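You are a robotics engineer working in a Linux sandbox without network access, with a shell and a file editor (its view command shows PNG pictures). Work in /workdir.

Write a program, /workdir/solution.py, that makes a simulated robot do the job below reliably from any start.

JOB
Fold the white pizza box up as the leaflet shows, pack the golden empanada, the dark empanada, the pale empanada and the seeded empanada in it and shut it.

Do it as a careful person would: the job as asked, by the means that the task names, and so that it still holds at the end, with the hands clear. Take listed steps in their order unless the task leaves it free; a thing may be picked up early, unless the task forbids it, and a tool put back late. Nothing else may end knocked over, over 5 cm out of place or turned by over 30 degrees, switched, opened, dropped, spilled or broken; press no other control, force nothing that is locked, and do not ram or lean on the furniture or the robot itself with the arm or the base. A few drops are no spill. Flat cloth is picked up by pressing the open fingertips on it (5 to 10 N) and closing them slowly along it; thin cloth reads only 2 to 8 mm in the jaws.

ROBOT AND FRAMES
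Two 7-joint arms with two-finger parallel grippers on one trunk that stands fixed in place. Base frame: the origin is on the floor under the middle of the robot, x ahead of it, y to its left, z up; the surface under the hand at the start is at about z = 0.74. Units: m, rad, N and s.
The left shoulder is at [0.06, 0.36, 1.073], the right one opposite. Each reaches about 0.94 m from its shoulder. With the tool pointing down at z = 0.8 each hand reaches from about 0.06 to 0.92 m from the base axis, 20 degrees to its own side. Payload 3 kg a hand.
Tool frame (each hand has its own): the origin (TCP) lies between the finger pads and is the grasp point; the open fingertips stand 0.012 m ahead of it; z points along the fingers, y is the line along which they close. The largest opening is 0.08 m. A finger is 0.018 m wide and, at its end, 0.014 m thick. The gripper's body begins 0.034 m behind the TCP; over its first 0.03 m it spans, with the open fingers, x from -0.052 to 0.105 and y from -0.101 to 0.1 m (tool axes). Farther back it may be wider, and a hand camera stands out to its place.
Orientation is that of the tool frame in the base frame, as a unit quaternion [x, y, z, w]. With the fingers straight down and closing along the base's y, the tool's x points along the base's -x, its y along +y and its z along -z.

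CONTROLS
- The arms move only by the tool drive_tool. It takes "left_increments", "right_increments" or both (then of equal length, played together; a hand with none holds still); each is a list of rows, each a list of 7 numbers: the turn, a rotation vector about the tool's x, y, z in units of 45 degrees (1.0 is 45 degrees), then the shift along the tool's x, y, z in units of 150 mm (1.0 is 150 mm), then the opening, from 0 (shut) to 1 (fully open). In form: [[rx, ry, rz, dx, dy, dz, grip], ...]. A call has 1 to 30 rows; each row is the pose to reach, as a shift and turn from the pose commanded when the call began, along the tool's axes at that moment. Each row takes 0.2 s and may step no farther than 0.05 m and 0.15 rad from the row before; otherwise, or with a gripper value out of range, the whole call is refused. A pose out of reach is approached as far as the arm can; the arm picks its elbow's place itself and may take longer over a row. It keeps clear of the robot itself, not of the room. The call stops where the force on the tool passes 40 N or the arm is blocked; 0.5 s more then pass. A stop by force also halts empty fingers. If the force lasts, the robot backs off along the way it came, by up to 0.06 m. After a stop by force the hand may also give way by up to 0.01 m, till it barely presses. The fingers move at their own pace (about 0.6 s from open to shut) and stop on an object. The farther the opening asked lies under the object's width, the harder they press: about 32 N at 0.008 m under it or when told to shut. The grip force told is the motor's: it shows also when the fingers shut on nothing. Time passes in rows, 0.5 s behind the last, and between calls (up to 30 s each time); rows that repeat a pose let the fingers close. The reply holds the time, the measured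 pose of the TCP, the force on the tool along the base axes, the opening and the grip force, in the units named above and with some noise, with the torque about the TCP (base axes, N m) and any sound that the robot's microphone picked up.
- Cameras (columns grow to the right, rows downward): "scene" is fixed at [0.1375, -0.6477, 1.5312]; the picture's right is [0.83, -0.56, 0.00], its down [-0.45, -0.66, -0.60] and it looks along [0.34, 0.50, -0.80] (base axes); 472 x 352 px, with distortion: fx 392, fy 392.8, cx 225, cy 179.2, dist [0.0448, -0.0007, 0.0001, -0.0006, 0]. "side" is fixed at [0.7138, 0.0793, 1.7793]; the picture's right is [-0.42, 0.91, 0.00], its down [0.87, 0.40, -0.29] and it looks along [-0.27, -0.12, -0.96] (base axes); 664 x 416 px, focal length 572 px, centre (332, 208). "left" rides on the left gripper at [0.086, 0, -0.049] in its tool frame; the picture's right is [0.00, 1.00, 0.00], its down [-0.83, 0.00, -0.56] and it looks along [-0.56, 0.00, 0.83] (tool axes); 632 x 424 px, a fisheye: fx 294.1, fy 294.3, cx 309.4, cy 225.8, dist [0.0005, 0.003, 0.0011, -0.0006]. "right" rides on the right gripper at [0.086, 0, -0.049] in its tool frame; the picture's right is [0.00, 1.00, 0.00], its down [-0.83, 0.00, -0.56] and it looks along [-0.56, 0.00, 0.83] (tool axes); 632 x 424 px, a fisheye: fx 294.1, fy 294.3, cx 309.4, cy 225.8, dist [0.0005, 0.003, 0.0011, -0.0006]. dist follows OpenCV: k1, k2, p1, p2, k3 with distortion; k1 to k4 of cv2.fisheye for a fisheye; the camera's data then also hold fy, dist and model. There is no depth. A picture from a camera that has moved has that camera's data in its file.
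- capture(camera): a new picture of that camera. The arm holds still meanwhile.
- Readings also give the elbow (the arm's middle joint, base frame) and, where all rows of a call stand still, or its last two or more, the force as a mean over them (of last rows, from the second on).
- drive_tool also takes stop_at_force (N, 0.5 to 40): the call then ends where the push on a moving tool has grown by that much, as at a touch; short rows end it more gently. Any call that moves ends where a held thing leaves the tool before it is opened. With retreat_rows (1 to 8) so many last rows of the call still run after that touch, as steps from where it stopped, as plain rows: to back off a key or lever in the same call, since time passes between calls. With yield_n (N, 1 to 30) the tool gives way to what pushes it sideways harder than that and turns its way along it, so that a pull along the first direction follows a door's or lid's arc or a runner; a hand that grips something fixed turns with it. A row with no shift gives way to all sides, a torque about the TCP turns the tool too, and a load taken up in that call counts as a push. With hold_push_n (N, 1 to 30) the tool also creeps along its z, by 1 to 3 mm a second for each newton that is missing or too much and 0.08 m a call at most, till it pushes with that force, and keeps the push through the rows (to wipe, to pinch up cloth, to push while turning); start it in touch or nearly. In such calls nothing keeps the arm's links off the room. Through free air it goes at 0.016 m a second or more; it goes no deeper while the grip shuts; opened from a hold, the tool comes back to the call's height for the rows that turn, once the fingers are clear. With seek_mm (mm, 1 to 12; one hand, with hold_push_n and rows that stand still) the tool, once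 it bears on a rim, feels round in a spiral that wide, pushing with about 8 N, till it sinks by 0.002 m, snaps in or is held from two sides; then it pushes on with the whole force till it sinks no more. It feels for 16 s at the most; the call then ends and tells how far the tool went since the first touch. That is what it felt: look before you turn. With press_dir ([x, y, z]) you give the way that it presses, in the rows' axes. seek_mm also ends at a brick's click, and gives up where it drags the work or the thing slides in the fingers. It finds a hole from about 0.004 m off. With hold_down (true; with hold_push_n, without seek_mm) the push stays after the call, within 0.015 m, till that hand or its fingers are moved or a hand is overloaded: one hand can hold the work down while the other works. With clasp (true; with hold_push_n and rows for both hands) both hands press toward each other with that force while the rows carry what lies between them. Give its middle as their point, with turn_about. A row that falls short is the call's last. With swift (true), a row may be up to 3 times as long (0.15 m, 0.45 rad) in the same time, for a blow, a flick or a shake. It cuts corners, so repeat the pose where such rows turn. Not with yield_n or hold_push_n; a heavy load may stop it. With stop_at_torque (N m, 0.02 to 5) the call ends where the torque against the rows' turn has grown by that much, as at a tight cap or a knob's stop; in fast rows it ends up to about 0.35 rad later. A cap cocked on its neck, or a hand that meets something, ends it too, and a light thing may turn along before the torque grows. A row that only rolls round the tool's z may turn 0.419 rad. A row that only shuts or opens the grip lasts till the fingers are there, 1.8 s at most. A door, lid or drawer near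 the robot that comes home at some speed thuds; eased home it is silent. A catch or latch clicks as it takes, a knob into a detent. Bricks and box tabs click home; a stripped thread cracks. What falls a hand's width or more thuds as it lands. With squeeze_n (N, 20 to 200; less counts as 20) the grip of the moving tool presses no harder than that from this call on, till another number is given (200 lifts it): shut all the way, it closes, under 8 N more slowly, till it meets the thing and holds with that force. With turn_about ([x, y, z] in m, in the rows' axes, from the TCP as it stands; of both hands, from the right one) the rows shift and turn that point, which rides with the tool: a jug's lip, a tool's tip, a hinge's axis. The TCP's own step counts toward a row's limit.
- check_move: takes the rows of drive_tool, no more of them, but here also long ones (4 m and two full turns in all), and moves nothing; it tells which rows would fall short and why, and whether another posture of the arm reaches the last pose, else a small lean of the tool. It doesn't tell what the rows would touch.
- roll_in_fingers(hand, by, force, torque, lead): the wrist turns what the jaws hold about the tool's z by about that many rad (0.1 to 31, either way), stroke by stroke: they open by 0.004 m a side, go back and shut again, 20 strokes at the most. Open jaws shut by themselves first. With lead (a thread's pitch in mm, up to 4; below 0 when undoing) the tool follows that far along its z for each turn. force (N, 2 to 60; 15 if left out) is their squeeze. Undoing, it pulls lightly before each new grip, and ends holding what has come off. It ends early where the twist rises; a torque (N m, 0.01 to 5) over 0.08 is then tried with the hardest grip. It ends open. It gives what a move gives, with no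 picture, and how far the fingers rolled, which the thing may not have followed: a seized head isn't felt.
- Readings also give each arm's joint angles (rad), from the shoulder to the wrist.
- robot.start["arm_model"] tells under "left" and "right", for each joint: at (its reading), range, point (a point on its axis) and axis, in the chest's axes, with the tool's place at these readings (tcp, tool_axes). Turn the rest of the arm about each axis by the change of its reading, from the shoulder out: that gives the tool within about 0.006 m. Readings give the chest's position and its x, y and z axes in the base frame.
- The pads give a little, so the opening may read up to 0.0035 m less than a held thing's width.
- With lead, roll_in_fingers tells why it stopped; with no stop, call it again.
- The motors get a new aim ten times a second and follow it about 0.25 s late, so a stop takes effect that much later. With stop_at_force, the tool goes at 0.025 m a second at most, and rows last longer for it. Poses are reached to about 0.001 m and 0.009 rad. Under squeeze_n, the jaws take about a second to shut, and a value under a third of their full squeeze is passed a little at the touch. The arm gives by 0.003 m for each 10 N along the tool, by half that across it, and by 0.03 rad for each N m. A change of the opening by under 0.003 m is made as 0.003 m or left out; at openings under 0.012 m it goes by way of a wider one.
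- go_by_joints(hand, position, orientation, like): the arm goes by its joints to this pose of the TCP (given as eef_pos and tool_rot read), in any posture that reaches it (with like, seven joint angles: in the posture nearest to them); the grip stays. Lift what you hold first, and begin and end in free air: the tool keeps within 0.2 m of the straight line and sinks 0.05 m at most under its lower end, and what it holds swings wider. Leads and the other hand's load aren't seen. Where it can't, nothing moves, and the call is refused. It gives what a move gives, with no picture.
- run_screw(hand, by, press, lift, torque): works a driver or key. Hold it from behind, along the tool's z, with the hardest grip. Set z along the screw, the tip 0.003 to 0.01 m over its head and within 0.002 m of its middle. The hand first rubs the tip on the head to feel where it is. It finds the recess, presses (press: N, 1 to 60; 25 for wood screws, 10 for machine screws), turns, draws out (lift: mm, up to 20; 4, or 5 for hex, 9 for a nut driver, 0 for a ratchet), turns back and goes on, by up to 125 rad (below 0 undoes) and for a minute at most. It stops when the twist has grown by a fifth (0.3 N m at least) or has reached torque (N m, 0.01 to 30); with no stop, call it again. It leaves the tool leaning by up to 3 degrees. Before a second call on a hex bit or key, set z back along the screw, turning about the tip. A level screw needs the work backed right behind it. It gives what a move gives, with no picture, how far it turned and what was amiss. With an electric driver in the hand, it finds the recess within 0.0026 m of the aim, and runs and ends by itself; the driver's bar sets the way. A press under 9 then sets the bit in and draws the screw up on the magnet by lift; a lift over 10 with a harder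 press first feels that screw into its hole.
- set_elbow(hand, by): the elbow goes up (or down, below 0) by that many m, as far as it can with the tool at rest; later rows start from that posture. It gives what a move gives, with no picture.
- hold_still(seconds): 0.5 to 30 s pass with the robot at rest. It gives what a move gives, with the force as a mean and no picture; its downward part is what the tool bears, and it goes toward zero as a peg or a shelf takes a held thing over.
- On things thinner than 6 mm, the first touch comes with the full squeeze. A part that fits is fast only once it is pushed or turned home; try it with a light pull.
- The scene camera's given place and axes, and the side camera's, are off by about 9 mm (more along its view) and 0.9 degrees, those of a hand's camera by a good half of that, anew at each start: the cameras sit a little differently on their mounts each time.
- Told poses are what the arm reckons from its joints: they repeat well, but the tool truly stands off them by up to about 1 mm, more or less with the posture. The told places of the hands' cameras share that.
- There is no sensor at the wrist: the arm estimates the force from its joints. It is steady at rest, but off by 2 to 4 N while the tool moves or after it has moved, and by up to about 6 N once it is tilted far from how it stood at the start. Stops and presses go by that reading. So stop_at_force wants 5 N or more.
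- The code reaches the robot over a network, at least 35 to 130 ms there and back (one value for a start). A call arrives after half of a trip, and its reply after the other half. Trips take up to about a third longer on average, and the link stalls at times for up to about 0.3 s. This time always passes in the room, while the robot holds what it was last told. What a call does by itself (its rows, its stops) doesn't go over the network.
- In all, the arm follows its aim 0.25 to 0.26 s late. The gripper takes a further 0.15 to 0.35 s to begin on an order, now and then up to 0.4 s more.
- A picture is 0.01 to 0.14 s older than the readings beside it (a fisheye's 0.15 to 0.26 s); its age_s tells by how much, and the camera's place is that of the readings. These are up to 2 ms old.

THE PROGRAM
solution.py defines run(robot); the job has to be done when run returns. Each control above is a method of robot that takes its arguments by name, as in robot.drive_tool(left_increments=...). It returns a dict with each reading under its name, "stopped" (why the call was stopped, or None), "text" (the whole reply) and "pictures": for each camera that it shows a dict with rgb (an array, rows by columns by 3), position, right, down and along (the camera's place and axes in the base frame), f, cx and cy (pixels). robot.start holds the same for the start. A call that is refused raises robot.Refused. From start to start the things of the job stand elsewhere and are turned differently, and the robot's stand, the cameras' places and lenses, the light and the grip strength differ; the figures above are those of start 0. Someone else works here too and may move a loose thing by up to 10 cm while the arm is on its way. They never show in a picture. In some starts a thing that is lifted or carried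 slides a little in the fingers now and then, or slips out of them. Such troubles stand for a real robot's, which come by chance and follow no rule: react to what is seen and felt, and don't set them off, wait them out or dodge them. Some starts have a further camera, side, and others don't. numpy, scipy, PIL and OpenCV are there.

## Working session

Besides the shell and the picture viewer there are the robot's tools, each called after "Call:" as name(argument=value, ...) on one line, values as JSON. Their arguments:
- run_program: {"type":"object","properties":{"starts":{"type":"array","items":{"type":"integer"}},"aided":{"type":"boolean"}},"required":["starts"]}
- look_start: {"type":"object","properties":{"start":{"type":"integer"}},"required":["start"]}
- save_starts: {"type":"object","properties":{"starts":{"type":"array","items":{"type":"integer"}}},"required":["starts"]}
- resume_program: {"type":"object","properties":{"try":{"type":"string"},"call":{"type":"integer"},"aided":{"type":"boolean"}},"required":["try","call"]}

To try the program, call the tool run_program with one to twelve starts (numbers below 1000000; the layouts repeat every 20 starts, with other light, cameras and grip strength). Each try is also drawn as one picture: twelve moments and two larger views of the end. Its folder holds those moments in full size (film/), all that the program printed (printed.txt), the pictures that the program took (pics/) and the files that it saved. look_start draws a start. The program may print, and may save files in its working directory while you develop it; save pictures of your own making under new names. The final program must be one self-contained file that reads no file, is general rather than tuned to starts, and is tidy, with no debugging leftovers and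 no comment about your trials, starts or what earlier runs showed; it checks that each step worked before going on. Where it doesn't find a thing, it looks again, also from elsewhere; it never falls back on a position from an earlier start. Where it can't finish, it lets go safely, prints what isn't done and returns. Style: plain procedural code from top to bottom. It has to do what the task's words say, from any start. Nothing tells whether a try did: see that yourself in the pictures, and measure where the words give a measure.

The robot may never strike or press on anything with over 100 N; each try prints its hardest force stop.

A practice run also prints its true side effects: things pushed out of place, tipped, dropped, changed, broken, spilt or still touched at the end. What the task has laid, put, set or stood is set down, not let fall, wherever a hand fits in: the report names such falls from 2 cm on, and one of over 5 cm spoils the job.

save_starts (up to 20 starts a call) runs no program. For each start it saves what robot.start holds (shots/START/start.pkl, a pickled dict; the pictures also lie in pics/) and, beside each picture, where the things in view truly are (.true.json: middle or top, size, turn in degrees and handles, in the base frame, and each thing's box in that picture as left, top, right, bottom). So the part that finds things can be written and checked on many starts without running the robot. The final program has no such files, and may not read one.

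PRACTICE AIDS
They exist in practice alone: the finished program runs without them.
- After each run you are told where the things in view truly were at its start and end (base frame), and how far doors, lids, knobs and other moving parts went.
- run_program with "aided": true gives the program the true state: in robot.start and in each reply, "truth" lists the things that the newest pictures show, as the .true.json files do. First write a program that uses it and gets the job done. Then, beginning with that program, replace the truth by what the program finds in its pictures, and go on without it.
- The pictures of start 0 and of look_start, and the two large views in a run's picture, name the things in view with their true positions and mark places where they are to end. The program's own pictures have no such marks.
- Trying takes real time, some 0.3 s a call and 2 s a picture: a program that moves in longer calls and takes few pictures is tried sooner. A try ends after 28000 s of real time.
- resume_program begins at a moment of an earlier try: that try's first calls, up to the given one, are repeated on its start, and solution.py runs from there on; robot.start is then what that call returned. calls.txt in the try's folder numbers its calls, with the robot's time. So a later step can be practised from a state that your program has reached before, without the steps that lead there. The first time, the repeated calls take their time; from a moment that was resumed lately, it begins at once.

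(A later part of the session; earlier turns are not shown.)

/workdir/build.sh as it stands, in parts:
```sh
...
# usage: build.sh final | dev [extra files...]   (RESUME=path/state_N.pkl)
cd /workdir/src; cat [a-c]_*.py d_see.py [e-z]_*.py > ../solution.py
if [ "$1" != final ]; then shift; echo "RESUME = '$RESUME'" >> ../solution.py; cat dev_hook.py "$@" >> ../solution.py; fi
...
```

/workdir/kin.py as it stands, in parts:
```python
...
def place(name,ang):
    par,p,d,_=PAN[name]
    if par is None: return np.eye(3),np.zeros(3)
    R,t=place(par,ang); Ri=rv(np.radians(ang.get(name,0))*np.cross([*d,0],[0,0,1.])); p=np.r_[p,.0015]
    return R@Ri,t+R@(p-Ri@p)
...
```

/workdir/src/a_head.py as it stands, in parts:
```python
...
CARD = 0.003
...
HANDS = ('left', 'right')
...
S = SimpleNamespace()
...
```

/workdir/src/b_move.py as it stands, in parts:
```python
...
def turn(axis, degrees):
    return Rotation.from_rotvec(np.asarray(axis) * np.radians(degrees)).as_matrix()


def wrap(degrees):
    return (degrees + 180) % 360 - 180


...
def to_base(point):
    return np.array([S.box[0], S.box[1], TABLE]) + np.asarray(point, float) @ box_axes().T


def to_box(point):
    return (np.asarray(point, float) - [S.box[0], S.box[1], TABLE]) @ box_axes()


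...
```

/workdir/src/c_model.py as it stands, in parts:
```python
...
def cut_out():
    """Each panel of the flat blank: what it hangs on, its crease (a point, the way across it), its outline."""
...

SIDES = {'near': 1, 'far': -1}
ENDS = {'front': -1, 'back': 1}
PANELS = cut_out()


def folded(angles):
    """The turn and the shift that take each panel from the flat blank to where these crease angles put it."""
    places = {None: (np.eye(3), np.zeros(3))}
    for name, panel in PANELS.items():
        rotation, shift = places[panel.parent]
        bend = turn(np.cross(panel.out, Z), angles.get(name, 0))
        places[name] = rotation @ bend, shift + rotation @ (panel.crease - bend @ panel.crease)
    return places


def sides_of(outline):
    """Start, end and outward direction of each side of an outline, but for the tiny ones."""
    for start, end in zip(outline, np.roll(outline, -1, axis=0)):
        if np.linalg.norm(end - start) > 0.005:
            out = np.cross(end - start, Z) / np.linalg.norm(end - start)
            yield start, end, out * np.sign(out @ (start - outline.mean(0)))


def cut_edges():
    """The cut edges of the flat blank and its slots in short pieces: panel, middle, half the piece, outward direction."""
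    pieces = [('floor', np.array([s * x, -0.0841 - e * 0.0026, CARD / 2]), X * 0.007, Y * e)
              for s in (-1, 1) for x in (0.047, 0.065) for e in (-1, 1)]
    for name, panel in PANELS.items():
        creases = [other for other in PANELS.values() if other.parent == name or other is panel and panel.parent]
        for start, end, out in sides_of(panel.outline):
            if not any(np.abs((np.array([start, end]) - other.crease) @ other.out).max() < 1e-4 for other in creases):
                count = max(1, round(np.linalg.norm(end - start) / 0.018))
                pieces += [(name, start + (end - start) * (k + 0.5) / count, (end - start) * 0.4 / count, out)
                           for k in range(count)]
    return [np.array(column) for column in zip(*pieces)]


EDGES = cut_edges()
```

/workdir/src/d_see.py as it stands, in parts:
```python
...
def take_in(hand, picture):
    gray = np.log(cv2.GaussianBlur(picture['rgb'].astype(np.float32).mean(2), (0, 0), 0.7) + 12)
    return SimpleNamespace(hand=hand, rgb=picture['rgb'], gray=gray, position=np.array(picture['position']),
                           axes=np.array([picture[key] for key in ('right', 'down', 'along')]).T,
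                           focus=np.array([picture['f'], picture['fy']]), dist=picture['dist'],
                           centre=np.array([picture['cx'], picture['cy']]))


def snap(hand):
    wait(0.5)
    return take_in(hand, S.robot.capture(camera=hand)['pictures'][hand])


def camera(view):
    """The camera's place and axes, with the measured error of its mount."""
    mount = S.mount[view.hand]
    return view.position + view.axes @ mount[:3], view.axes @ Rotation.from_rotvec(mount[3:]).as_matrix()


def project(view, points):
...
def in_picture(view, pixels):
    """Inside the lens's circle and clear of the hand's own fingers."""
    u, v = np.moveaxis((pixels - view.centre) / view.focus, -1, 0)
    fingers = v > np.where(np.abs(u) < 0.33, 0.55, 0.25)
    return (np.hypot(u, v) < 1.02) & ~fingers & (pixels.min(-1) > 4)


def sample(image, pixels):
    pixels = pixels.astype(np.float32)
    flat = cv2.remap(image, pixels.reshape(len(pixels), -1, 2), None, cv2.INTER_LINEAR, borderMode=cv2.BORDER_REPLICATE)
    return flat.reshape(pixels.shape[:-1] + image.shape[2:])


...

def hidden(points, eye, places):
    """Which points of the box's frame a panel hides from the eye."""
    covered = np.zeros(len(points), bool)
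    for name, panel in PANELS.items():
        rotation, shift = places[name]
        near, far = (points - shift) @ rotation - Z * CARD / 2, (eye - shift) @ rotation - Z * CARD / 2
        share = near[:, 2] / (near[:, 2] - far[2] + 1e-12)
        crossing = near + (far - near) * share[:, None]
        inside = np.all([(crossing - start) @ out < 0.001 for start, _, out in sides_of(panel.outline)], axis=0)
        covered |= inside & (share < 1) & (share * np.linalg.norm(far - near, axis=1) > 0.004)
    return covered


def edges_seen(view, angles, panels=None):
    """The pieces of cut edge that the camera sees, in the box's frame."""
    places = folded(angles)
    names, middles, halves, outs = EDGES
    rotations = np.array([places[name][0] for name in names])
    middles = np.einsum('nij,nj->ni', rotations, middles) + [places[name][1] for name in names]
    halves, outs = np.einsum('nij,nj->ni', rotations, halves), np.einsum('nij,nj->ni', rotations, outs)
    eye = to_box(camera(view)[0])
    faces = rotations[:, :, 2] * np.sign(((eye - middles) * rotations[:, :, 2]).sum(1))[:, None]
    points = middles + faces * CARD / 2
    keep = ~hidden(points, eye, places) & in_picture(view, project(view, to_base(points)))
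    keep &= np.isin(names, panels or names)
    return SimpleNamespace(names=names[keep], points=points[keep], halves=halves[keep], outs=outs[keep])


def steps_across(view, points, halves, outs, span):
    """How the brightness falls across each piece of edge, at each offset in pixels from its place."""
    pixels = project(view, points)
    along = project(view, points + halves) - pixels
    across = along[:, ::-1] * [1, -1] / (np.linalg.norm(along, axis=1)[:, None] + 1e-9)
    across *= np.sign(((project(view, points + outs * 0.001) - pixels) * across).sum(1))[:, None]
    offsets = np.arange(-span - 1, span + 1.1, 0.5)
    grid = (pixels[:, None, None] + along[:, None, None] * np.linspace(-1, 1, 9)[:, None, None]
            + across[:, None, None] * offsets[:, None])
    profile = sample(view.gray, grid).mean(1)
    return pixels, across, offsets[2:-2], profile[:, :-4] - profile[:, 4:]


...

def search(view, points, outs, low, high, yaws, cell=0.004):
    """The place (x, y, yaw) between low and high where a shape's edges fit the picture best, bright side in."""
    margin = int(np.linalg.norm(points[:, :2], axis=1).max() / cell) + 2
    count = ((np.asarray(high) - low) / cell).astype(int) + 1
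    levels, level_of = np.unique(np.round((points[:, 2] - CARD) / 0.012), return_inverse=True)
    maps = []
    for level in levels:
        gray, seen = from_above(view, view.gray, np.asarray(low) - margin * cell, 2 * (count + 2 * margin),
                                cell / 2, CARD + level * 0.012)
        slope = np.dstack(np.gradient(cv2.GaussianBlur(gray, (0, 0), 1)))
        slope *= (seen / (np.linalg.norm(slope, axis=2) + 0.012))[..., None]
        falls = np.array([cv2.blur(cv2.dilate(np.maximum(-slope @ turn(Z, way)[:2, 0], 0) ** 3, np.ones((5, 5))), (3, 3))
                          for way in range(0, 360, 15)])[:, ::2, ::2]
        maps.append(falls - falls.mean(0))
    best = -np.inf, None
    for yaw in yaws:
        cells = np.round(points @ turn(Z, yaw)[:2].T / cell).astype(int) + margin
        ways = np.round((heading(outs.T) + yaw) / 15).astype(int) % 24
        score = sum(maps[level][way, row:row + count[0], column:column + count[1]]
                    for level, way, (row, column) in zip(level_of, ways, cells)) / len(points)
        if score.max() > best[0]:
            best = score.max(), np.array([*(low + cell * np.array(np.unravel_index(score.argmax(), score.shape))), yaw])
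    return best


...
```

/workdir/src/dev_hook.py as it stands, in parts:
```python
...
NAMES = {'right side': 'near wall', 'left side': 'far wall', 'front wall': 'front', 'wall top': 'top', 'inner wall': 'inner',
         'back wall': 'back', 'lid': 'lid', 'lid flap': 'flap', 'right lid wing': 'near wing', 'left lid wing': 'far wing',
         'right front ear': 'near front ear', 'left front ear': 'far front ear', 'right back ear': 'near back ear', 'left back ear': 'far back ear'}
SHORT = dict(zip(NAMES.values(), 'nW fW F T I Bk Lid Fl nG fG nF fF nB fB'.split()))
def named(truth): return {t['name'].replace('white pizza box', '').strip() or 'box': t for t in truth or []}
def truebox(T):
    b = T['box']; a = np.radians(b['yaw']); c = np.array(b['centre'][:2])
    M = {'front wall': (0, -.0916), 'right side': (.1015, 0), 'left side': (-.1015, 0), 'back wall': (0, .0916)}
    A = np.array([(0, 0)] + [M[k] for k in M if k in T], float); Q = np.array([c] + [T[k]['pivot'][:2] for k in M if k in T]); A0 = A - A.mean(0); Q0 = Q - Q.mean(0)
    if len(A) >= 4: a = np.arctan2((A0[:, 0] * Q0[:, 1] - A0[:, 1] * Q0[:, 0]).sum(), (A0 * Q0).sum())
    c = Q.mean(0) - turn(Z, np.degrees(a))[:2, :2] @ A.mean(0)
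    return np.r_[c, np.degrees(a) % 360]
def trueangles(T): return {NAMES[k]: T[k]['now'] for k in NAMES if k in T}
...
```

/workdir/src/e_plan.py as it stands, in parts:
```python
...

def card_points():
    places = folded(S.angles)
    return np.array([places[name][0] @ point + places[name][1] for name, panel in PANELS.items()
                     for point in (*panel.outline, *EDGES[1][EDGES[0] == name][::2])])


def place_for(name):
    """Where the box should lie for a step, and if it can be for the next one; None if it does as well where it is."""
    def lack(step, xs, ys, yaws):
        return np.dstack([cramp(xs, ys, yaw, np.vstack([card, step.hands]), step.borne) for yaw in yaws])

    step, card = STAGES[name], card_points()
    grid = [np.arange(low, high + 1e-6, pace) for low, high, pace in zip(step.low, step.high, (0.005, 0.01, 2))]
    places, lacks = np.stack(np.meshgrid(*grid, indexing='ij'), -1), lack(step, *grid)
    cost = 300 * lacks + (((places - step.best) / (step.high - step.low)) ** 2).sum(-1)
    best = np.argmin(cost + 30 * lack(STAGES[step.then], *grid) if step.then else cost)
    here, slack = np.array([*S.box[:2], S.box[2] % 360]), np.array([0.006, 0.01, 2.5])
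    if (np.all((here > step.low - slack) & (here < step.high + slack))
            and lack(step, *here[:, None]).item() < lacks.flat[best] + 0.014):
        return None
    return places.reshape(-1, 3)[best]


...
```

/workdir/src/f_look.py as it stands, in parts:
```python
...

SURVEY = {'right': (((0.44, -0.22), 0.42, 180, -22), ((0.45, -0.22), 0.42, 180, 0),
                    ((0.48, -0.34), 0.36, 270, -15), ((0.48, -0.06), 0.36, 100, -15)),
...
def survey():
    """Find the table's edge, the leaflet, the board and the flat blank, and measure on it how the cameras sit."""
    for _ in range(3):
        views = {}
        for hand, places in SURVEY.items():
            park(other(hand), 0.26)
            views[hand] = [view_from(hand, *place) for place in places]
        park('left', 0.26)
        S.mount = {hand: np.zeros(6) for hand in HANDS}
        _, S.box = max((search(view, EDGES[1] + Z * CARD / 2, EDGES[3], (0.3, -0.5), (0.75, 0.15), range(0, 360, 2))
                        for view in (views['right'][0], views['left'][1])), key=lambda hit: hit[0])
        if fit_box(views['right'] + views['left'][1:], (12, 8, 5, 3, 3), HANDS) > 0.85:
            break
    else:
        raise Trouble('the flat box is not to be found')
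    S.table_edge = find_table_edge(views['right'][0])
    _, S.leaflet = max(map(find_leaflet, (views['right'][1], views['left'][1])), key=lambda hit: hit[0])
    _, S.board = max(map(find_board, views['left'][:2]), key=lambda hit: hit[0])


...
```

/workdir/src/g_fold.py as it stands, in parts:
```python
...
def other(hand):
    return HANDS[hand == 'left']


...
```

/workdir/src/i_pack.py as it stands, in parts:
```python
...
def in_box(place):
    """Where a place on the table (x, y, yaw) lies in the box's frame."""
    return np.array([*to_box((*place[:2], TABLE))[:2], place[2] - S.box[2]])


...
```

```bash
cd /workdir; python3 - <<'E'
p='src/b_move.py'; s=open(p).read()
s=s.replace("    return Rotation.from_rotvec(np.asarray(axis) * np.radians(degrees)).as_matrix()","    return cv2.Rodrigues(np.asarray(axis, float) * np.radians(degrees))[0]")
open(p,'w').write(s)

p='src/c_model.py'; s=open(p).read()
s=s[:s.index("SIDES = {'near'")]+'''SIDES = {'near': 1, 'far': -1}
ENDS = {'front': -1, 'back': 1}
PANELS = cut_out()
NUMBER = {name: number for number, name in enumerate(PANELS)}


def folded(angles):
    """The turns and the shifts that take the panels from the flat blank to where these crease angles put them."""
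    places = {None: (np.eye(3), np.zeros(3))}
    for name, panel in PANELS.items():
        rotation, shift = places[panel.parent]
        bend = turn((panel.out[1], -panel.out[0], 0), angles[name])
        places[name] = rotation @ bend, shift + rotation @ (panel.crease - bend @ panel.crease)
    return [np.array(column[1:]) for column in zip(*places.values())]


def on_panels(places, numbers, points):
    """Where points of the flat blank, each on the panel of that number, lie in the folded box."""
    return np.einsum('nij,nj->ni', places[0][numbers], points) + places[1][numbers]


def sides_of(outline):
    """Start, end and outward direction of each side of an outline, but for the tiny ones."""
    for start, end in zip(outline, np.roll(outline, -1, axis=0)):
        if np.linalg.norm(end - start) > 0.005:
            out = np.cross(end - start, Z) / np.linalg.norm(end - start)
            yield start, end, out * np.sign(out @ (start - outline.mean(0)))


def edge_pieces():
    """The flat blank's slots, cut edges and creases in short pieces. A crease's piece names two panels."""
    pieces = [(0, 0, np.array([s * x, -0.0841 - e * 0.0026, CARD / 2]), X * 0.007, Y * e)
              for s in (-1, 1) for x in (0.047, 0.065) for e in (-1, 1)]
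    for name, panel in PANELS.items():
        hinged = [other for other in PANELS.values() if other.parent == name or other is panel and panel.parent]
        for start, end, out in sides_of(panel.outline):
            along = [other for other in hinged if np.abs((np.array([start, end]) - other.crease) @ other.out).max() < 1e-4]
            if not along or along[0] is panel:
                count = max(1, round(np.linalg.norm(end - start) / 0.018))
                pieces += [(NUMBER[name], NUMBER[panel.parent if along else name], start + (end - start) * (k + 0.5) / count,
                            (end - start) * 0.4 / count, out) for k in range(count)]
    return SimpleNamespace(**dict(zip(('panels', 'beyond', 'middles', 'halves', 'outs'), map(np.array, zip(*pieces)))))


EDGES = edge_pieces()
BOUNDS = np.array([np.resize([(*out, -out @ start) for start, _, out in sides_of(panel.outline)], (10, 4))
                   for panel in PANELS.values()])
'''
open(p,'w').write(s)

p='src/d_see.py'; s=open(p).read()
a=s.index("def hidden("); b=s.index("def search(")
s=s[:a]+'''def hidden(points, eye, places):
    """Which points of the box's frame a panel hides from the eye."""
    rotations, shifts = places[0], places[1][:, None]
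    near, far = (points - shifts) @ rotations - Z * CARD / 2, (eye - shifts) @ rotations - Z * CARD / 2
    share = near[..., 2] / (near[..., 2] - far[..., 2] + 1e-12)
    crossing = near + (far - near) * share[..., None]
    inside = (crossing @ BOUNDS[..., :3].transpose(0, 2, 1) + BOUNDS[:, None, :, 3]).max(2) < 0.001
    return (inside & (share < 1) & (share * np.linalg.norm(eye - points, axis=1) > 0.004)).any(0)


def edges_seen(view, angles, without=()):
    """The pieces of edge where the camera sees a face of the card end: cut edges, and creases that turn away."""
    places, eye = folded(angles), to_box(camera(view)[0])
    rotations = places[0][EDGES.panels]
    rays = np.einsum('nji,nj->ni', rotations, eye - places[1][EDGES.panels]) - EDGES.middles
    facing = np.sign(np.einsum('ni,ni->n', places[0][:, :, 2], eye - places[1]) - CARD / 2)
    rims = np.cross(rays, EDGES.halves)
    rims *= (np.sign((rims * EDGES.outs).sum(1)) / np.linalg.norm(rims, axis=1))[:, None]
    cut = EDGES.panels == EDGES.beyond
    flat = EDGES.middles + np.where(cut[:, None], Z * facing[EDGES.panels, None], rims) * CARD / 2
    points = on_panels(places, EDGES.panels, flat)
    keep = cut | (facing[EDGES.panels] != facing[EDGES.beyond]) & (points[:, 2] > 0.02)
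    keep &= ~np.isin(EDGES.panels, [NUMBER[name] for name in without])
    keep[keep] = ~hidden(points[keep], eye, places) & in_picture(view, project(view, to_base(points[keep])))
    halves, outs = (np.einsum('nij,nj->ni', rotations[keep], ways[keep]) for ways in (EDGES.halves, EDGES.outs))
    return SimpleNamespace(panels=EDGES.panels[keep], flat=flat[keep], points=points[keep], halves=halves, outs=outs)


def steps_across(view, seen, span):
    """How the brightness falls across each piece of edge, at each offset in pixels from its place."""
    pixels, ends, beyond = project(view, to_base(seen.points + [0 * seen.halves, seen.halves, seen.outs * 0.001]))
    along = ends - pixels
    across = along[:, ::-1] * [1, -1] / (np.linalg.norm(along, axis=1)[:, None] + 1e-9)
    across *= np.sign(((beyond - pixels) * across).sum(1))[:, None]
    offsets = np.arange(-span - 1, span + 1.1, 0.5)
    grid = (pixels[:, None, None] + along[:, None, None] * np.linspace(-1, 1, 9)[:, None, None]
            + across[:, None, None] * offsets[:, None])
    profile = sample(view.gray, grid).mean(1)
    return pixels, across, offsets[2:-2], profile[:, :-4] - profile[:, 4:]


def find_steps(view, seen, span):
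    """Where each piece of edge shows in the picture, its direction across, and how much that can be trusted."""
    pixels, across, offsets, falls = steps_across(view, seen, span)
    peaks = (falls[:, 1:-1] >= falls[:, :-2]) & (falls[:, 1:-1] > falls[:, 2:])
    merit = np.where(peaks, np.minimum(falls[:, 1:-1], 0.15), 0) / (1 + (offsets[1:-1] / span) ** 2)
    best = merit.argmax(1) + 1
    before, peak, after = (falls[np.arange(len(best)), best + k] for k in (-1, 0, 1))
    offset = offsets[best] + 0.25 * np.clip((before - after) / (before - 2 * peak + after - 1e-9), -2, 2)
    return pixels + across * offset[:, None], across, np.clip((peak - 0.015) / 0.04, 0, 1) * (merit.max(1) > 0)


def support(view, angles, span):
    """For each piece of edge that would be seen with these crease angles, how clearly the picture has it (0 to 1)."""
    seen = edges_seen(view, angles)
    if not len(seen.points):
        return np.zeros(1)
    falls = steps_across(view, seen, span)[3].max(1)
    return np.clip((falls - 0.02) / np.where(seen.outs[:, 2] > 0.5, 0.15, 0.05), 0, 1)


def fit_box(views, spans, creases=(), mounts=(), without=()):
    """Fit the box's place, the creases named and the mounts of the cameras named. Returns the share of edges that fit."""
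    def apply(values):
        S.box = values[:3].copy()
        S.angles.update(zip(creases, values[3:]))
        S.mount.update(zip(mounts, values[3 + len(creases):].reshape(-1, 6).copy()))

    def misses(values):
        apply(values)
        places = folded(S.angles)
        return np.concatenate([
            ((project(view, to_base(on_panels(places, seen.panels, seen.flat))) - pixels) * across).sum(1) * trust
            for view, seen, (pixels, across, trust) in found] + [(values - first) / leeway])

    first = values = np.concatenate([S.box, [S.angles[name] for name in creases], *(S.mount[hand] for hand in mounts)])
    leeway = np.concatenate([(0.1, 0.1, 50), [12] * len(creases), np.repeat([0.01, 0.02] * len(mounts), 3)])
    for span in spans:
        found = [(view, seen, find_steps(view, seen, span))
                 for view in views for seen in [edges_seen(view, S.angles, without)] if len(seen.points)]
        if not found:
            return 0
        fit = least_squares(misses, values, loss='cauchy', f_scale=span / 6, x_scale='jac', ftol=1e-4)
        apply(values := fit.x)
    trust = np.concatenate([steps[2] for _, _, steps in found])
    return np.mean((trust > 0.3) & (np.abs(fit.fun[:len(trust)]) < 1.2 * trust))


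'''+s[b:]
open(p,'w').write(s)

p='src/e_plan.py'; s=open(p).read()
a=s.index("def card_points"); b=s.index("def place_for")
s=s[:a]+'''def card_points():
    corners = [(NUMBER[name], corner) for name, panel in PANELS.items() for corner in panel.outline]
    return on_panels(folded(S.angles), *map(np.array, zip(*corners, *zip(EDGES.panels[::2], EDGES.middles[::2]))))


'''+s[b:]
open(p,'w').write(s)

p='src/f_look.py'; s=open(p).read()
s=s.replace("""        _, S.box = max((search(view, EDGES[1] + Z * CARD / 2, EDGES[3], (0.3, -0.5), (0.75, 0.15), range(0, 360, 2))
                        for view in (views['right'][0], views['left'][1])), key=lambda hit: hit[0])
        if fit_box(views['right'] + views['left'][1:], (12, 8, 5, 3, 3), HANDS) > 0.85:""","""        cut = EDGES.panels == EDGES.beyond
        _, S.box = max((search(view, EDGES.middles[cut] + Z * CARD / 2, EDGES.outs[cut], *WORK_AREA, range(0, 360, 2))
                        for view in (views['right'][0], views['left'][1])), key=lambda hit: hit[0])
        if fit_box(views['right'] + views['left'][1:], (12, 8, 5, 3, 3), mounts=HANDS) > 0.85:""")
s=s.replace("SURVEY = {","WORK_AREA = (0.3, -0.5), (0.75, 0.15)\nSURVEY = {")
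open(p,'w').write(s)
E
cat > vt.py <<'E'
import pickle,sys,time,glob
exec(''.join(open(f).read() for f in sorted(glob.glob('/workdir/src/?_*.py'))))
np.set_printoptions(precision=4,suppress=True,linewidth=200)
_h=open('/workdir/src/dev_hook.py').read()
exec(_h[_h.index('NAMES ='):_h.index('def snap')])
def reset(): S.mount={h:np.zeros(6) for h in HANDS}; S.angles=dict.fromkeys(PANELS,0.0)
def load(run):
    D=pickle.load(open(f'/workdir/runs/{run}/data.pkl','rb'))
    st=sorted(glob.glob(f'/workdir/runs/{run}/state_*.pkl'))
    if st: vars(S).update(pickle.load(open(st[0],'rb')))
    return D
def draw(v,scale=2,crop=60):
    im=cv2.resize(v.rgb,None,fx=scale,fy=scale,interpolation=cv2.INTER_CUBIC); e=edges_seen(v,S.angles); sp=support(v,S.angles,1)
    for a,b,s in zip(project(v,to_base(e.points-e.halves*.6)),project(v,to_base(e.points+e.halves*.6)),sp):
        cv2.line(im,tuple(np.round(((a+.5)*scale-.5)*8).astype(int)),tuple(np.round(((b+.5)*scale-.5)*8).astype(int)),(0,200,0) if s>.5 else (255,0,0),1,cv2.LINE_AA,3)
    return im[:,crop*scale:-crop*scale]
def sheet(ims,n,name='v/s.png'):
    ims=list(ims)+[ims[0]*0]*(-len(ims)%n); cv2.imwrite('/workdir/'+name,np.vstack([np.hstack(ims[k:k+n]) for k in range(0,len(ims),n)])[...,::-1])
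E
cat > t3.py <<'E'
exec(open('vt.py').read())
for run in ('056_start1','056_start18'):
  D=load(run); ims=[]
  for i,d in enumerate(D):
    if d['stack'][-2] not in('look','look_into_box'): continue
    v=take_in(d['hand'],d['pic']); S.mount=d['mount']; tb=truebox(d['T']); ta={**d['angles'],**trueangles(d['T'])}
    S.box=tb.copy(); S.angles=dict(ta); cr=[n for n in ta if abs(ta[n])>5]
    t=time.time(); sh=fit_box([v],(5,3,2),cr); t=time.time()-t
    e=in_box(tb); print(i,f'{sh:.2f} {t:.2f}s',np.round(e[:2]*1000,1),round(wrap(e[2]),1),' '.join(f'{SHORT[n]}{ta[n]:.0f}{S.angles[n]-ta[n]:+.1f}' for n in cr))
    if i in (30,44,48,58) and run=='056_start1': ims.append(draw(v)[:680])
  if ims: sheet(ims,2)
E
python3 t3.py
```

```text
8 1.00 0.02s [-0.7  1.8] 0.0 
10 0.96 0.03s [-1.1  1.4] -0.0 
12 0.96 0.03s [-1.   1.4] 0.1 nW6-0.7
14 0.90 0.04s [-1.1  1.7] 0.2 nW87+0.7 nB-14+0.1
16 0.87 0.04s [-0.7  1.3] 0.1 nW87+0.6 nB-14-0.0
18 0.88 0.03s [-1.1  1.4] 0.1 nW87+0.7 nB-14+0.1
20 0.90 0.04s [-1.1  1.6] 0.0 nW87+0.5 nB-14+0.2 fW88-0.1 fF-17+0.5 fB-17+0.3
22 0.92 0.04s [-0.3  1.6] 0.1 nW87+0.6 nB-14+0.4 fW88+0.2 fF-17+0.5 fB-17+0.3
24 0.94 0.05s [-0.2  1.8] 0.2 nW87+0.5 nF84+1.9 nB-14+0.4 fW88+0.4 fF-17+0.4 fB-17+0.3
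26 0.96 0.05s [-0.6  2.1] -0.1 nW87+0.8 nF84+1.6 nB87-0.8 fW88+0.1 fF-17+0.4 fB-17+0.3
28 0.90 0.05s [-1.   1.3] 0.0 nW87+0.8 nF84+1.8 nB87-1.0 fW87+0.2 fF84+1.8 fB-17+0.4
30 0.91 0.05s [-0.7  1.5] 0.1 nW87+0.8 nF84+1.3 nB87-0.7 fW86+0.5 fF84+1.4 fB87-0.6
32 0.90 0.06s [-0.6  1.6] 0.1 nW86+1.1 nF84+1.5 nB87-0.7 fW86+0.2 fF84+1.8 fB87-0.8
34 0.90 0.09s [-0.7  2. ] -0.1 F90+1.5 T81+0.5 I98-0.3 nW89+0.7 nF90+0.0 nB87-0.9 fW90+0.7 fF90+0.0 fB87-1.0
36 0.81 0.09s [-0.8  0.6] 0.0 F90+0.5 T81+1.7 I98-0.1 nW89+0.5 nF90+0.0 nB87+0.2 fW90+0.2 fF90+0.0 fB87-0.2
38 0.79 0.09s [-0.5  0.8] 0.2 F90+0.6 T81+1.4 I98+0.0 nW89+0.5 nG90+3.5 nF90+0.0 nB87-0.3 fW90+0.1 fF90+1.4 fB87-0.5
40 0.79 0.10s [-1.   0.9] -0.1 F90+0.7 T81+1.0 I98-0.2 nW89+0.7 nG90+4.2 nF90+3.6 nB87-0.5 fW90+0.2 fG90+4.3 fF90+5.7 fB87-0.3
42 0.80 0.13s [-0.7  1.4] -0.0 F90+0.8 T81+1.2 I98-0.4 nW89+1.0 nG90+4.2 nF90+0.0 nB87-0.7 fW90+0.7 fG90+4.2 fF90+2.4 fB87-0.7
44 0.78 0.11s [-0.7  0.4] 0.0 F90-0.2 T81+1.4 I98-0.0 Fl78+8.7 nW89+0.9 nG90+3.9 nF90+0.0 nB87+1.6 fW90+0.1 fG90-0.8 fF90+2.5 fB87+0.8
46 0.74 0.14s [-0.2  0.6] 0.0 F90-0.2 T81+1.5 I98-0.1 Bk22+0.3 Fl78-0.1 nW89+0.6 nG90+3.9 nF90+0.0 nB87+1.7 fW90+0.7 fG90+0.5 fF90+4.8 fB88+1.1
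48 0.76 0.15s [-0.4  0.5] -0.0 F90+0.0 T82+1.1 I98-0.0 Bk34+0.3 Fl84+2.4 nW89+0.6 nG93+0.4 nF90+9.2 nB87+0.9 fW90+0.7 fG90+0.5 fF90+3.4 fB88+1.7
49 0.86 0.06s [ 0.4 -0.7] 0.3 F90-0.1 T82+1.0 I98-0.4 Bk34+1.2 Fl84+0.0 nW89+0.5 nG93+1.5 nF90+0.0 nB87+0.3 fW90+0.6 fG90+1.2 fF90+0.0 fB88+0.0
53 0.87 0.06s [ 0.3 -0.6] 0.3 F90+0.2 T82+1.0 I98-0.5 Bk34+1.0 Fl84+0.0 nW89+0.8 nG93+1.5 nF90+0.0 nB87+0.1 fW90+0.6 fG90+1.1 fF90+0.0 fB85+0.0
55 0.86 0.08s [ 0.2 -1. ] 0.3 F90-0.4 T82+1.0 I98-0.0 Bk34+1.9 Fl84+0.0 nW89+0.4 nG93+2.1 nF90+0.0 nB87+0.2 fW90+0.3 fG90+1.6 fF90+0.0 fB85+0.0
56 0.78 0.16s [-0.6  1.2] -0.0 F90+1.0 T82+1.0 I98-0.2 Bk34+0.0 Fl84+1.8 nW89+0.5 nG93+0.4 nF90+14.1 nB87-1.2 fW90+1.0 fG90+0.6 fF90+12.6 fB85-1.1
58 0.96 0.09s [-0.4 -0.6] 0.4 F90-1.9 T82+0.9 I97+0.0 Bk87+3.2 Lid90-2.0 Fl89+0.0 nW89+2.1 nG93+0.0 nF90+0.3 nB89+0.0 fW90+1.3 fG90+0.0 fF90+0.4 fB89-0.0
8 1.00 0.02s [-0.8  0.8] -0.1 
10 0.98 0.02s [-0.6  0.2] -0.1 
12 0.90 0.03s [-0.6  0.5] -0.2 nW87+0.7 nB-13+1.0
14 0.89 0.06s [-0.9  0.8] -0.0 nW87+0.7 nB-13+1.4 fW87-0.5 fF-13+0.1 fB-13+0.3
16 0.91 0.04s [-0.6  0.7] 0.0 nW86+0.4 nB-13+0.5 fW87-0.1 fF-13+0.2 fB-13+0.4
18 0.94 0.04s [-0.7  0.9] -0.1 nW86+0.5 nF84+7.8 nB-13+0.5 fW87+0.0 fF-13-0.0 fB-13+0.7
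20 0.91 0.05s [-0.7  1.2] 0.0 nW86+0.4 nF84+7.9 nB87-2.0 fW87-0.0 fF-13-0.1 fB-13+0.5
22 0.90 0.05s [-0.5  0.5] -0.1 nW86+0.5 nF84+2.2 nB87-1.7 fW85+0.0 fF84+3.7 fB-13+0.5
24 0.87 0.04s [-0.1  0.9] -0.0 nW86+0.3 nF84+7.3 nB87-1.9 fW85+0.4 fF84+2.2 fB87-1.7
26 0.89 0.05s [-0.3  0.8] 0.0 F90+1.3 T70-0.1 I108+0.2 nW88+0.5 nF90+0.0 nB87-1.5 fW88+0.4 fF90+0.0 fB87-1.2
28 0.91 0.08s [-0.   0.7] -0.1 F52+3.4 T52-1.5 I64+0.4 nW88+0.2 nF85-3.0 nB87-0.6 fW87+0.4 fF85-3.0 fB87-1.4
30 0.92 0.05s [0.  0.8] 0.1 F46+3.9 T55+0.6 I58-3.6 nW88+0.3 nF85-0.2 nB87-1.6 fW87+0.5 fF84-0.9 fB87-1.5
32 0.94 0.08s [-0.4  0.5] 0.0 F43+3.5 T55+4.2 I58-7.0 nW88+0.5 nF85-2.0 nB87-1.9 fW87+0.5 fF84-0.8 fB87-1.4
```

View /workdir/v/s.png

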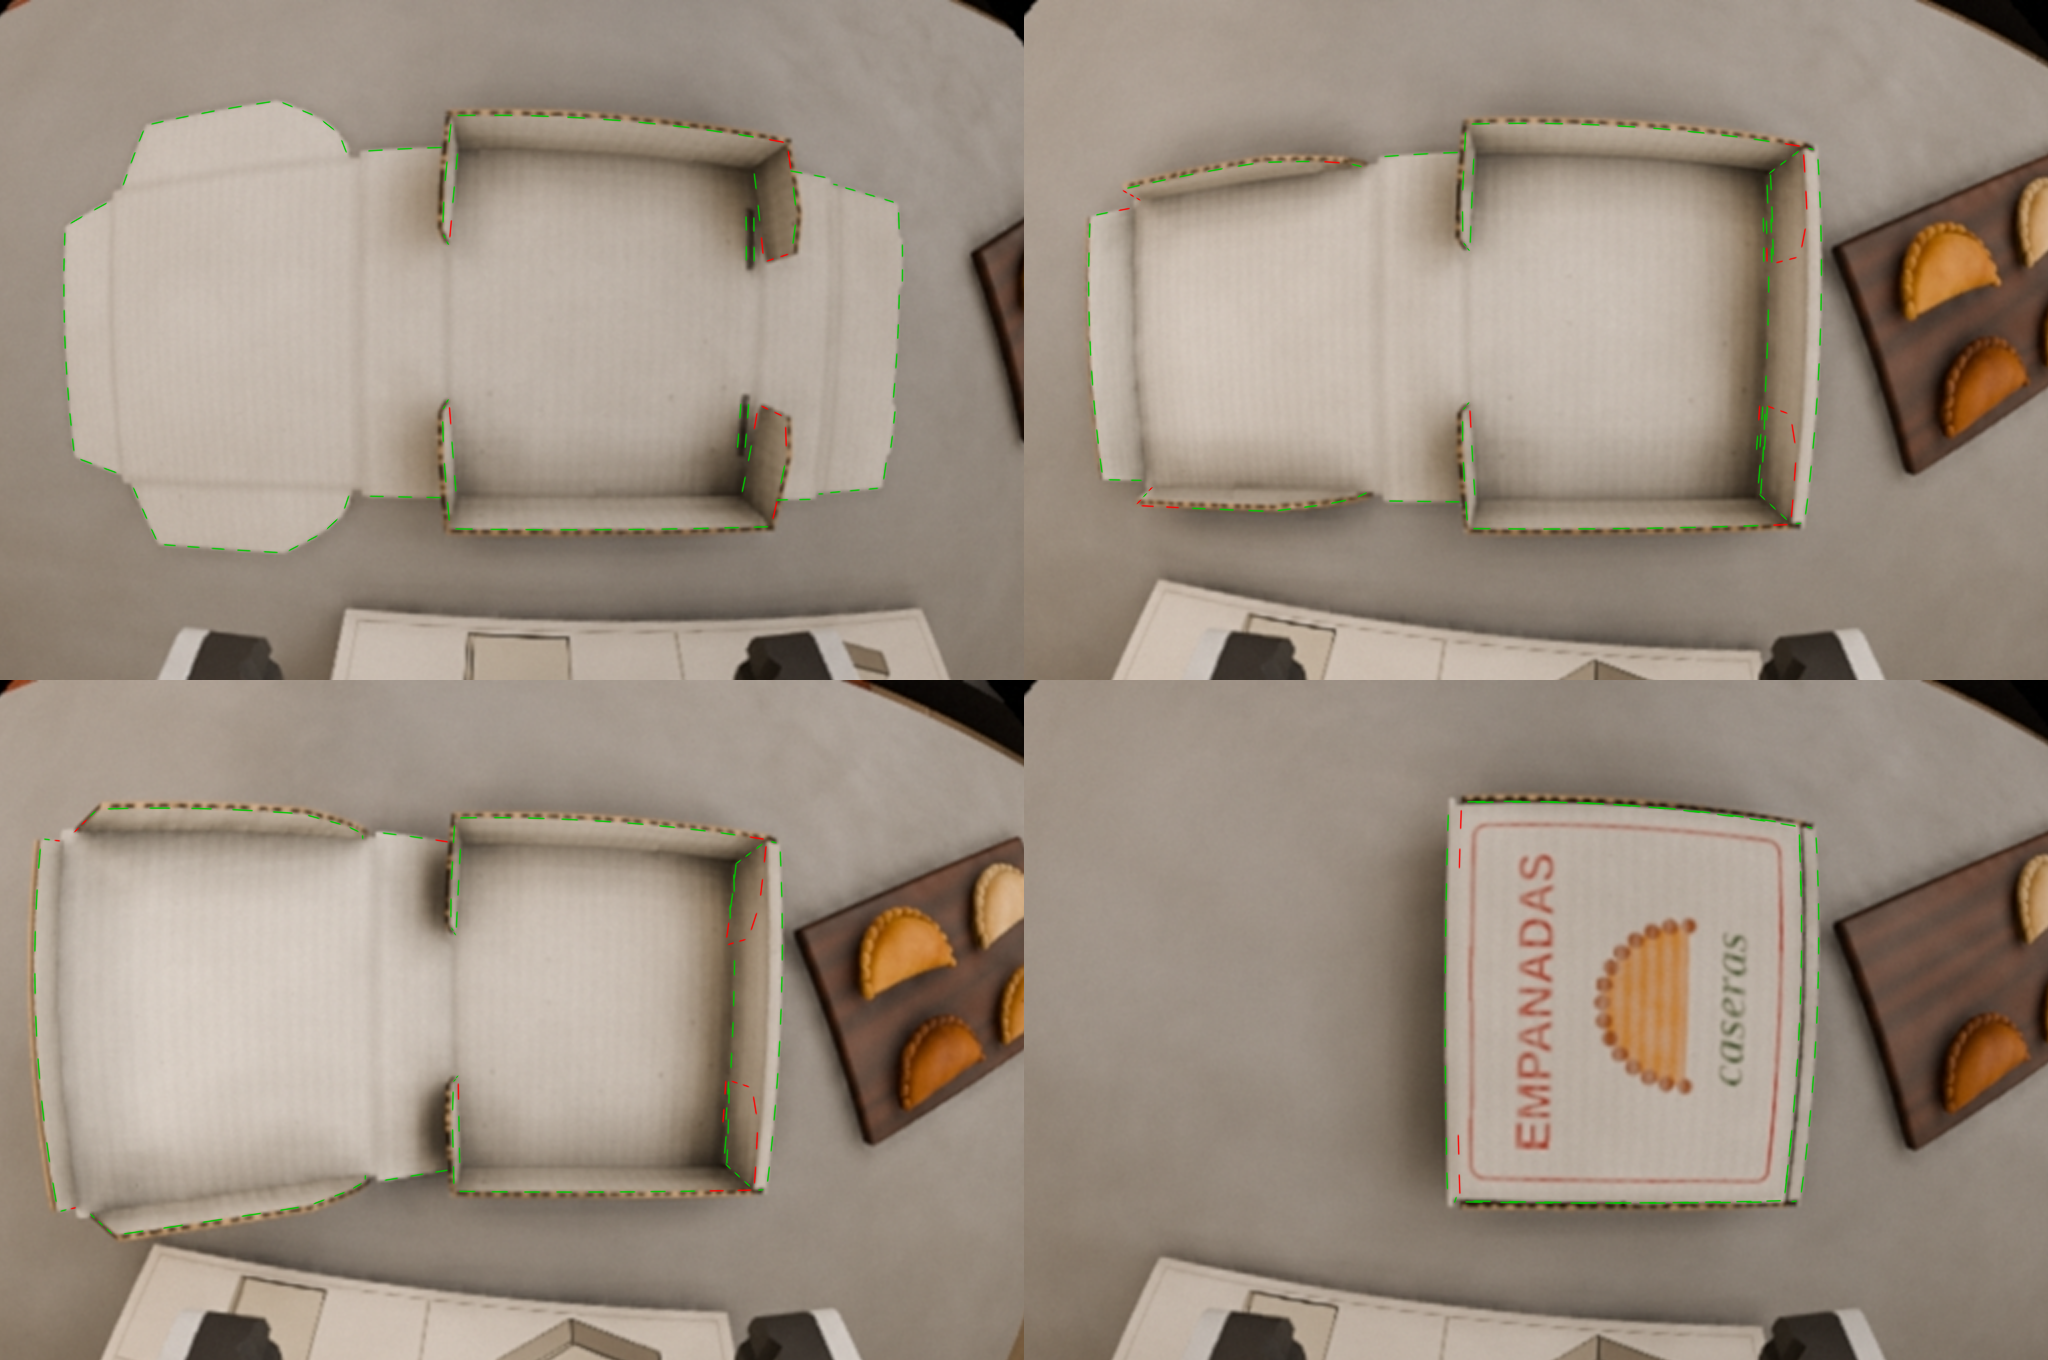

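```bash
cd /workdir; python3 - <<'E'
p='src/d_see.py'; s=open(p).read()
s=s.replace("""    return SimpleNamespace(hand=hand, rgb=picture['rgb'], gray=gray, position=np.array(picture['position']),""",
"""    brown = np.log(cv2.GaussianBlur(picture['rgb'].astype(np.float32), (0, 0), 0.7) + 12) @ np.float32([1, 0, -1])
    return SimpleNamespace(hand=hand, rgb=picture['rgb'], gray=gray, brown=brown, position=np.array(picture['position']),""")
s=s.replace("axis=1) > 0.004)).any(0)","axis=1) > 0.001)).any(0)")
a=s.index("def edges_seen("); b=s.index("def fit_box(")
s=s[:a]+'''def edges_seen(view, angles, without=()):
    """The pieces of edge that the camera sees: cut edges, brown where it looks at the cut, and creases that turn away."""
    places, eye = folded(angles), to_box(camera(view)[0])
    rotations = places[0][EDGES.panels]
    rays = np.einsum('nji,nj->ni', rotations, eye - places[1][EDGES.panels]) - EDGES.middles
    ranges = np.linalg.norm(rays, axis=1)
    facing = np.sign(np.einsum('ni,ni->n', places[0][:, :, 2], eye - places[1]) - CARD / 2)
    rims = np.cross(rays, EDGES.halves)
    rims *= (np.sign((rims * EDGES.outs).sum(1)) / np.linalg.norm(rims, axis=1))[:, None]
    cut = EDGES.panels == EDGES.beyond
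    brown = cut & ((rays * EDGES.outs).sum(1) > 0.4 * ranges)
    flat = EDGES.middles + np.where(cut[:, None], Z * (facing[EDGES.panels] * ~brown)[:, None], rims) * CARD / 2
    points = on_panels(places, EDGES.panels, flat)
    keep = cut | (facing[EDGES.panels] != facing[EDGES.beyond]) & (points[:, 2] > 0.02)
    keep &= ~np.isin(EDGES.panels, [NUMBER[name] for name in without])
    keep[keep] = ~hidden(points[keep], eye, places) & in_picture(view, project(view, to_base(points[keep])))
    halves, outs = (np.einsum('nij,nj->ni', rotations[keep], ways[keep]) for ways in (EDGES.halves, EDGES.outs))
    return SimpleNamespace(panels=EDGES.panels[keep], flat=flat[keep], points=points[keep], halves=halves, outs=outs,
                           brown=brown[keep], units=np.maximum(0.3 / ranges[keep], 1))


def steps_across(view, seen, span):
    """How clearly each piece of edge shows, as a brown line or as a fall in brightness, at each offset from its place.

    Offsets count in pixels, but in millimetres or so for what is near."""
    pixels, ends, beyond = project(view, to_base(seen.points + [0 * seen.halves, seen.halves, seen.outs * 0.001]))
    along = ends - pixels
    across = along[:, ::-1] * [1, -1] / (np.linalg.norm(along, axis=1)[:, None] + 1e-9)
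    across *= (np.where(((beyond - pixels) * across).sum(1) < 0, -1, 1) * seen.units)[:, None]
    offsets = np.arange(-span - 3, span + 3.1, 0.5)
    grid = (pixels[:, None, None] + along[:, None, None] * np.linspace(-1, 1, 9)[:, None, None]
            + across[:, None, None] * offsets[:, None])
    gray, brown = sample(view.gray, grid).mean(1), sample(view.brown, grid).mean(1)
    lines = brown[:, 6:-6] - np.maximum(brown[:, :-12], brown[:, 12:])
    return pixels, across, offsets[6:-6], np.where(seen.brown[:, None], 0.7 * lines, gray[:, 4:-8] - gray[:, 8:-4])


def find_steps(view, seen, span):
    """Where each piece of edge shows in the picture, the measure of a miss across it, and how much that can be trusted."""
    pixels, across, offsets, falls = steps_across(view, seen, span)
    peaks = (falls[:, 1:-1] >= falls[:, :-2]) & (falls[:, 1:-1] > falls[:, 2:])
    merit = np.where(peaks, np.minimum(falls[:, 1:-1], 0.15), 0) / (1 + (offsets[1:-1] / span) ** 2)
    best = merit.argmax(1) + 1
    before, peak, after = (falls[np.arange(len(best)), best + k] for k in (-1, 0, 1))
    offset = offsets[best] + 0.25 * np.clip((before - after) / (before - 2 * peak + after - 1e-9), -2, 2)
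    return (pixels + across * offset[:, None], across / seen.units[:, None] ** 2,
            np.clip((peak - 0.015) / 0.04, 0, 1) * (merit.max(1) > 0))


def support(view, angles, span):
    """For each piece of edge that would be seen with these crease angles, how clearly the picture has it (0 to 1)."""
    seen = edges_seen(view, angles)
    return np.clip((steps_across(view, seen, span)[3].max(1) - 0.02) / 0.05, 0, 1) if len(seen.points) else np.zeros(1)


'''+s[b:]
open(p,'w').write(s)
E
sed -i "s/for n in cr))/for n in cr if i%3==0 or abs(S.angles[n]-ta[n])>1.2), np.round(np.percentile(steps_across(v,e:=edges_seen(v,S.angles),1)[3].max(1)[e.brown] if cr else 0,(10,50)),2))/" t3.py; python3 t3.py
```

```text
8 0.99 0.02s [-0.7  1.8] 0.0  [0. 0.]
10 0.96 0.02s [-1.1  1.4] -0.0  [0. 0.]
12 0.96 0.03s [-1.   1.4] 0.1 nW6-0.7 [0.03 0.03]
14 0.88 0.03s [-1.1  1.7] 0.2  [0.  0.1]
16 0.86 0.03s [-0.7  1.3] 0.1  [0.01 0.1 ]
18 0.87 0.04s [-1.1  1.4] 0.2 nW87+0.8 nB-14+0.3 [-0.   0.1]
20 0.90 0.05s [-1.   1.6] 0.0  [0.09 0.12]
22 0.91 0.04s [-0.3  1.7] 0.1  [0.02 0.13]
24 0.94 0.04s [-0.2  2. ] 0.2 nW87+0.3 nF84+2.3 nB-14+0.7 fW88-0.2 fF-17+0.4 fB-17+0.8 [0.04 0.13]
26 0.95 0.06s [-0.6  2.1] -0.1 nF84+1.9 [0.04 0.13]
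28 0.88 0.06s [-1.   1.4] 0.0 nF84+2.2 fF84+2.2 [0.04 0.13]
30 0.90 0.06s [-0.8  1.5] 0.1 nW87+0.6 nF84+1.7 nB87-0.5 fW86-0.1 fF84+1.8 fB87-1.0 [0.04 0.13]
32 0.89 0.07s [-0.6  1.6] 0.1 nF84+1.7 fF84+2.2 [0.04 0.12]
34 0.91 0.08s [-0.6  2.1] -0.1 F90+1.6 fB87-1.4 [0.1  0.13]
36 0.89 0.06s [-0.8  0.6] 0.0 F90+0.5 T81+1.7 I98+0.0 nW89+0.5 nF90+0.0 nB87+0.8 fW90-1.3 fF90+0.0 fB87+0.1 [0.01 0.1 ]
38 0.88 0.07s [-0.5  1. ] 0.2 T81+1.2 nG90+3.3 [0.09 0.13]
40 0.85 0.08s [-0.8  0.9] -0.1 nG90+3.9 fG90+3.1 [0.09 0.12]
42 0.88 0.08s [-0.6  1.6] -0.0 F90+1.0 T81+1.2 I98-0.5 nW89+0.7 nG90+3.8 nF90+0.0 nB87-0.6 fW90-0.1 fG90+3.2 fF90+0.0 fB87-0.8 [0.1  0.12]
44 0.88 0.09s [-0.5  0.8] 0.0 T81+1.3 Fl78+5.9 nG90+3.7 fG90+3.5 [0.06 0.12]
46 0.85 0.18s [-0.2  1.3] -0.0 Fl78+6.5 nG90+3.3 [0.1  0.13]
48 0.86 0.18s [-1.   1.4] 0.1 F90+0.9 T82+0.5 I98-0.4 Bk34-0.8 Fl84+0.8 nW89+0.7 nG93+0.5 nF90+0.0 nB87-0.2 fW90-0.2 fG90-2.7 fF90+0.0 fB88-1.3 [0.1  0.13]
49 0.90 0.09s [ 0.4 -0.6] 0.3 nG93+1.7 [0.14 0.16]
53 0.91 0.10s [ 0.3 -0.5] 0.3 nG93+1.4 [0.13 0.16]
55 0.90 0.08s [ 0.2 -1. ] 0.3 Bk34+2.1 nG93+2.4 [0.12 0.16]
56 0.83 0.12s [-0.7  1.1] -0.0 Fl84+1.2 fB85-1.6 [0.12 0.13]
58 0.90 0.15s [-0.4 10.7] 0.4 F90+10.4 Bk87-9.8 Lid90+10.5 nW89+1.3 [-0.    0.16]
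8 1.00 0.02s [-0.8  0.8] -0.1  [0. 0.]
10 0.95 0.02s [-0.6  0.1] -0.1  [0. 0.]
12 0.90 0.03s [-0.6  0.5] -0.2 nW87+0.6 nB-13+1.2 [-0.14  0.08]
14 0.90 0.04s [-0.8  0.8] -0.0 nB-13+1.4 fW87-1.6 [-0.    0.09]
16 0.92 0.06s [-0.6  0.7] 0.0  [0.07 0.09]
18 0.94 0.05s [-0.7  0.9] -0.1 nW86+0.1 nF84+8.1 nB-13+1.0 fW87-0.4 fF-13-0.0 fB-13+1.0 [0.04 0.1 ]
20 0.91 0.06s [-0.6  1.2] 0.0 nF84+2.7 nB87-2.1 [0.05 0.09]
22 0.89 0.04s [-0.4  0.6] -0.1 nF84+2.2 fF84+2.9 [0.03 0.1 ]
24 0.85 0.06s [-0.1  0.9] -0.1 nW86-0.1 nF84+7.5 nB87-2.2 fW85-0.3 fF84+2.6 fB87-2.3 [0.02 0.09]
26 0.88 0.06s [-0.3  0.8] 0.0 F90+1.2 nB87-1.5 [0.06 0.09]
28 0.89 0.12s [-0.1  0.7] -0.2 F52+3.3 I64+4.2 nF85-2.1 fB87-1.8 [0.06 0.09]
30 0.90 0.09s [0.  0.9] 0.1 F46+4.8 T55-1.2 I58-0.4 nW88-0.1 nF85+0.0 nB87-2.0 fW87-0.0 fF84-0.7 fB87-2.2 [0.03 0.08]
32 0.94 0.09s [-0.5  0.5] -0.0 F43+5.3 I58-2.2 nF85-1.8 nB87-2.4 fB87-2.0 [0.03 0.08]
```

```bash
cd /workdir; cat > t4.py <<'E'
exec(open('vt.py').read())
D=load('056_start1')
for i in (8,10,30,32,42,44):
    d=D[i]; S.box=truebox(d['T']); ta={**d['angles'],**trueangles(d['T'])}; P=folded(ta)
    for k,t in d['T'].items():
        if k in('right lid wing','left lid wing','right front ear','left back ear','lid flap','right side'):
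            n=NUMBER[NAMES[k]]; c=(to_box(t['centre'])-P[1][n])@P[0][n]
            print(i,k,round(t['now']),'pivot',np.round(to_box(t['pivot'])*1000,1),'centre flat',np.round(c*1000,1),t.get('size'))
E
python3 t4.py | sort -k2,4 -s | cut -c1-150
```

```text
8 left back ear 0 pivot [-127.3   88.5    1. ] centre flat [-126.6  116.9    1. ] None
10 left back ear 0 pivot [-127.2   88.1    2. ] centre flat [-127.2  117.2    2. ] None
30 left back ear 87 pivot [-103.1   88.7   28. ] centre flat [-127.3  117.     1.5] None
32 left back ear 87 pivot [-102.6   87.9   28. ] centre flat [-127.3  116.6    1.3] None
42 left back ear 87 pivot [-101.5   88.2   28. ] centre flat [-126.8  116.4    1.8] None
44 left back ear 87 pivot [-102.    88.5   28. ] centre flat [-126.8  116.8    1.7] None
8 left lid wing 0 pivot [-97.2 229.6   1. ] centre flat [-116.9  232.7    1. ] None
10 left lid wing 0 pivot [-97.4 229.5   1. ] centre flat [-117.1  233.     2. ] None
30 left lid wing 0 pivot [-96.4 229.7   1. ] centre flat [-116.4  232.8    2.2] None
32 left lid wing 0 pivot [-96.9 229.1   1. ] centre flat [-117.   232.5    1.9] None
30 right front ear 84 pivot [102.9 -88.4  28. ] centre flat [ 127.4 -117.3    1.3] None
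32 right front ear 84 pivot [103.  -88.9  28. ] centre flat [ 127.  -117.5    0.8] None
8 right side 0 pivot [101.6  -0.1   1. ] centre flat [126.9  -0.3   1. ] None
10 right side 0 pivot [101.4   0.3   2. ] centre flat [127.4  -0.1   2. ] None
32 right side 86 pivot [101.2   0.1   2. ] centre flat [127.1   0.2   1.5] None
30 right side 87 pivot [101.4  -0.4   2. ] centre flat [127.1  -0.4   1.1] None
42 right side 89 pivot [101.7   0.2   2. ] centre flat [127.    0.2   1.8] None
44 right side 89 pivot [101.1   0.4   2. ] centre flat [127.    0.4   1.4] None
```

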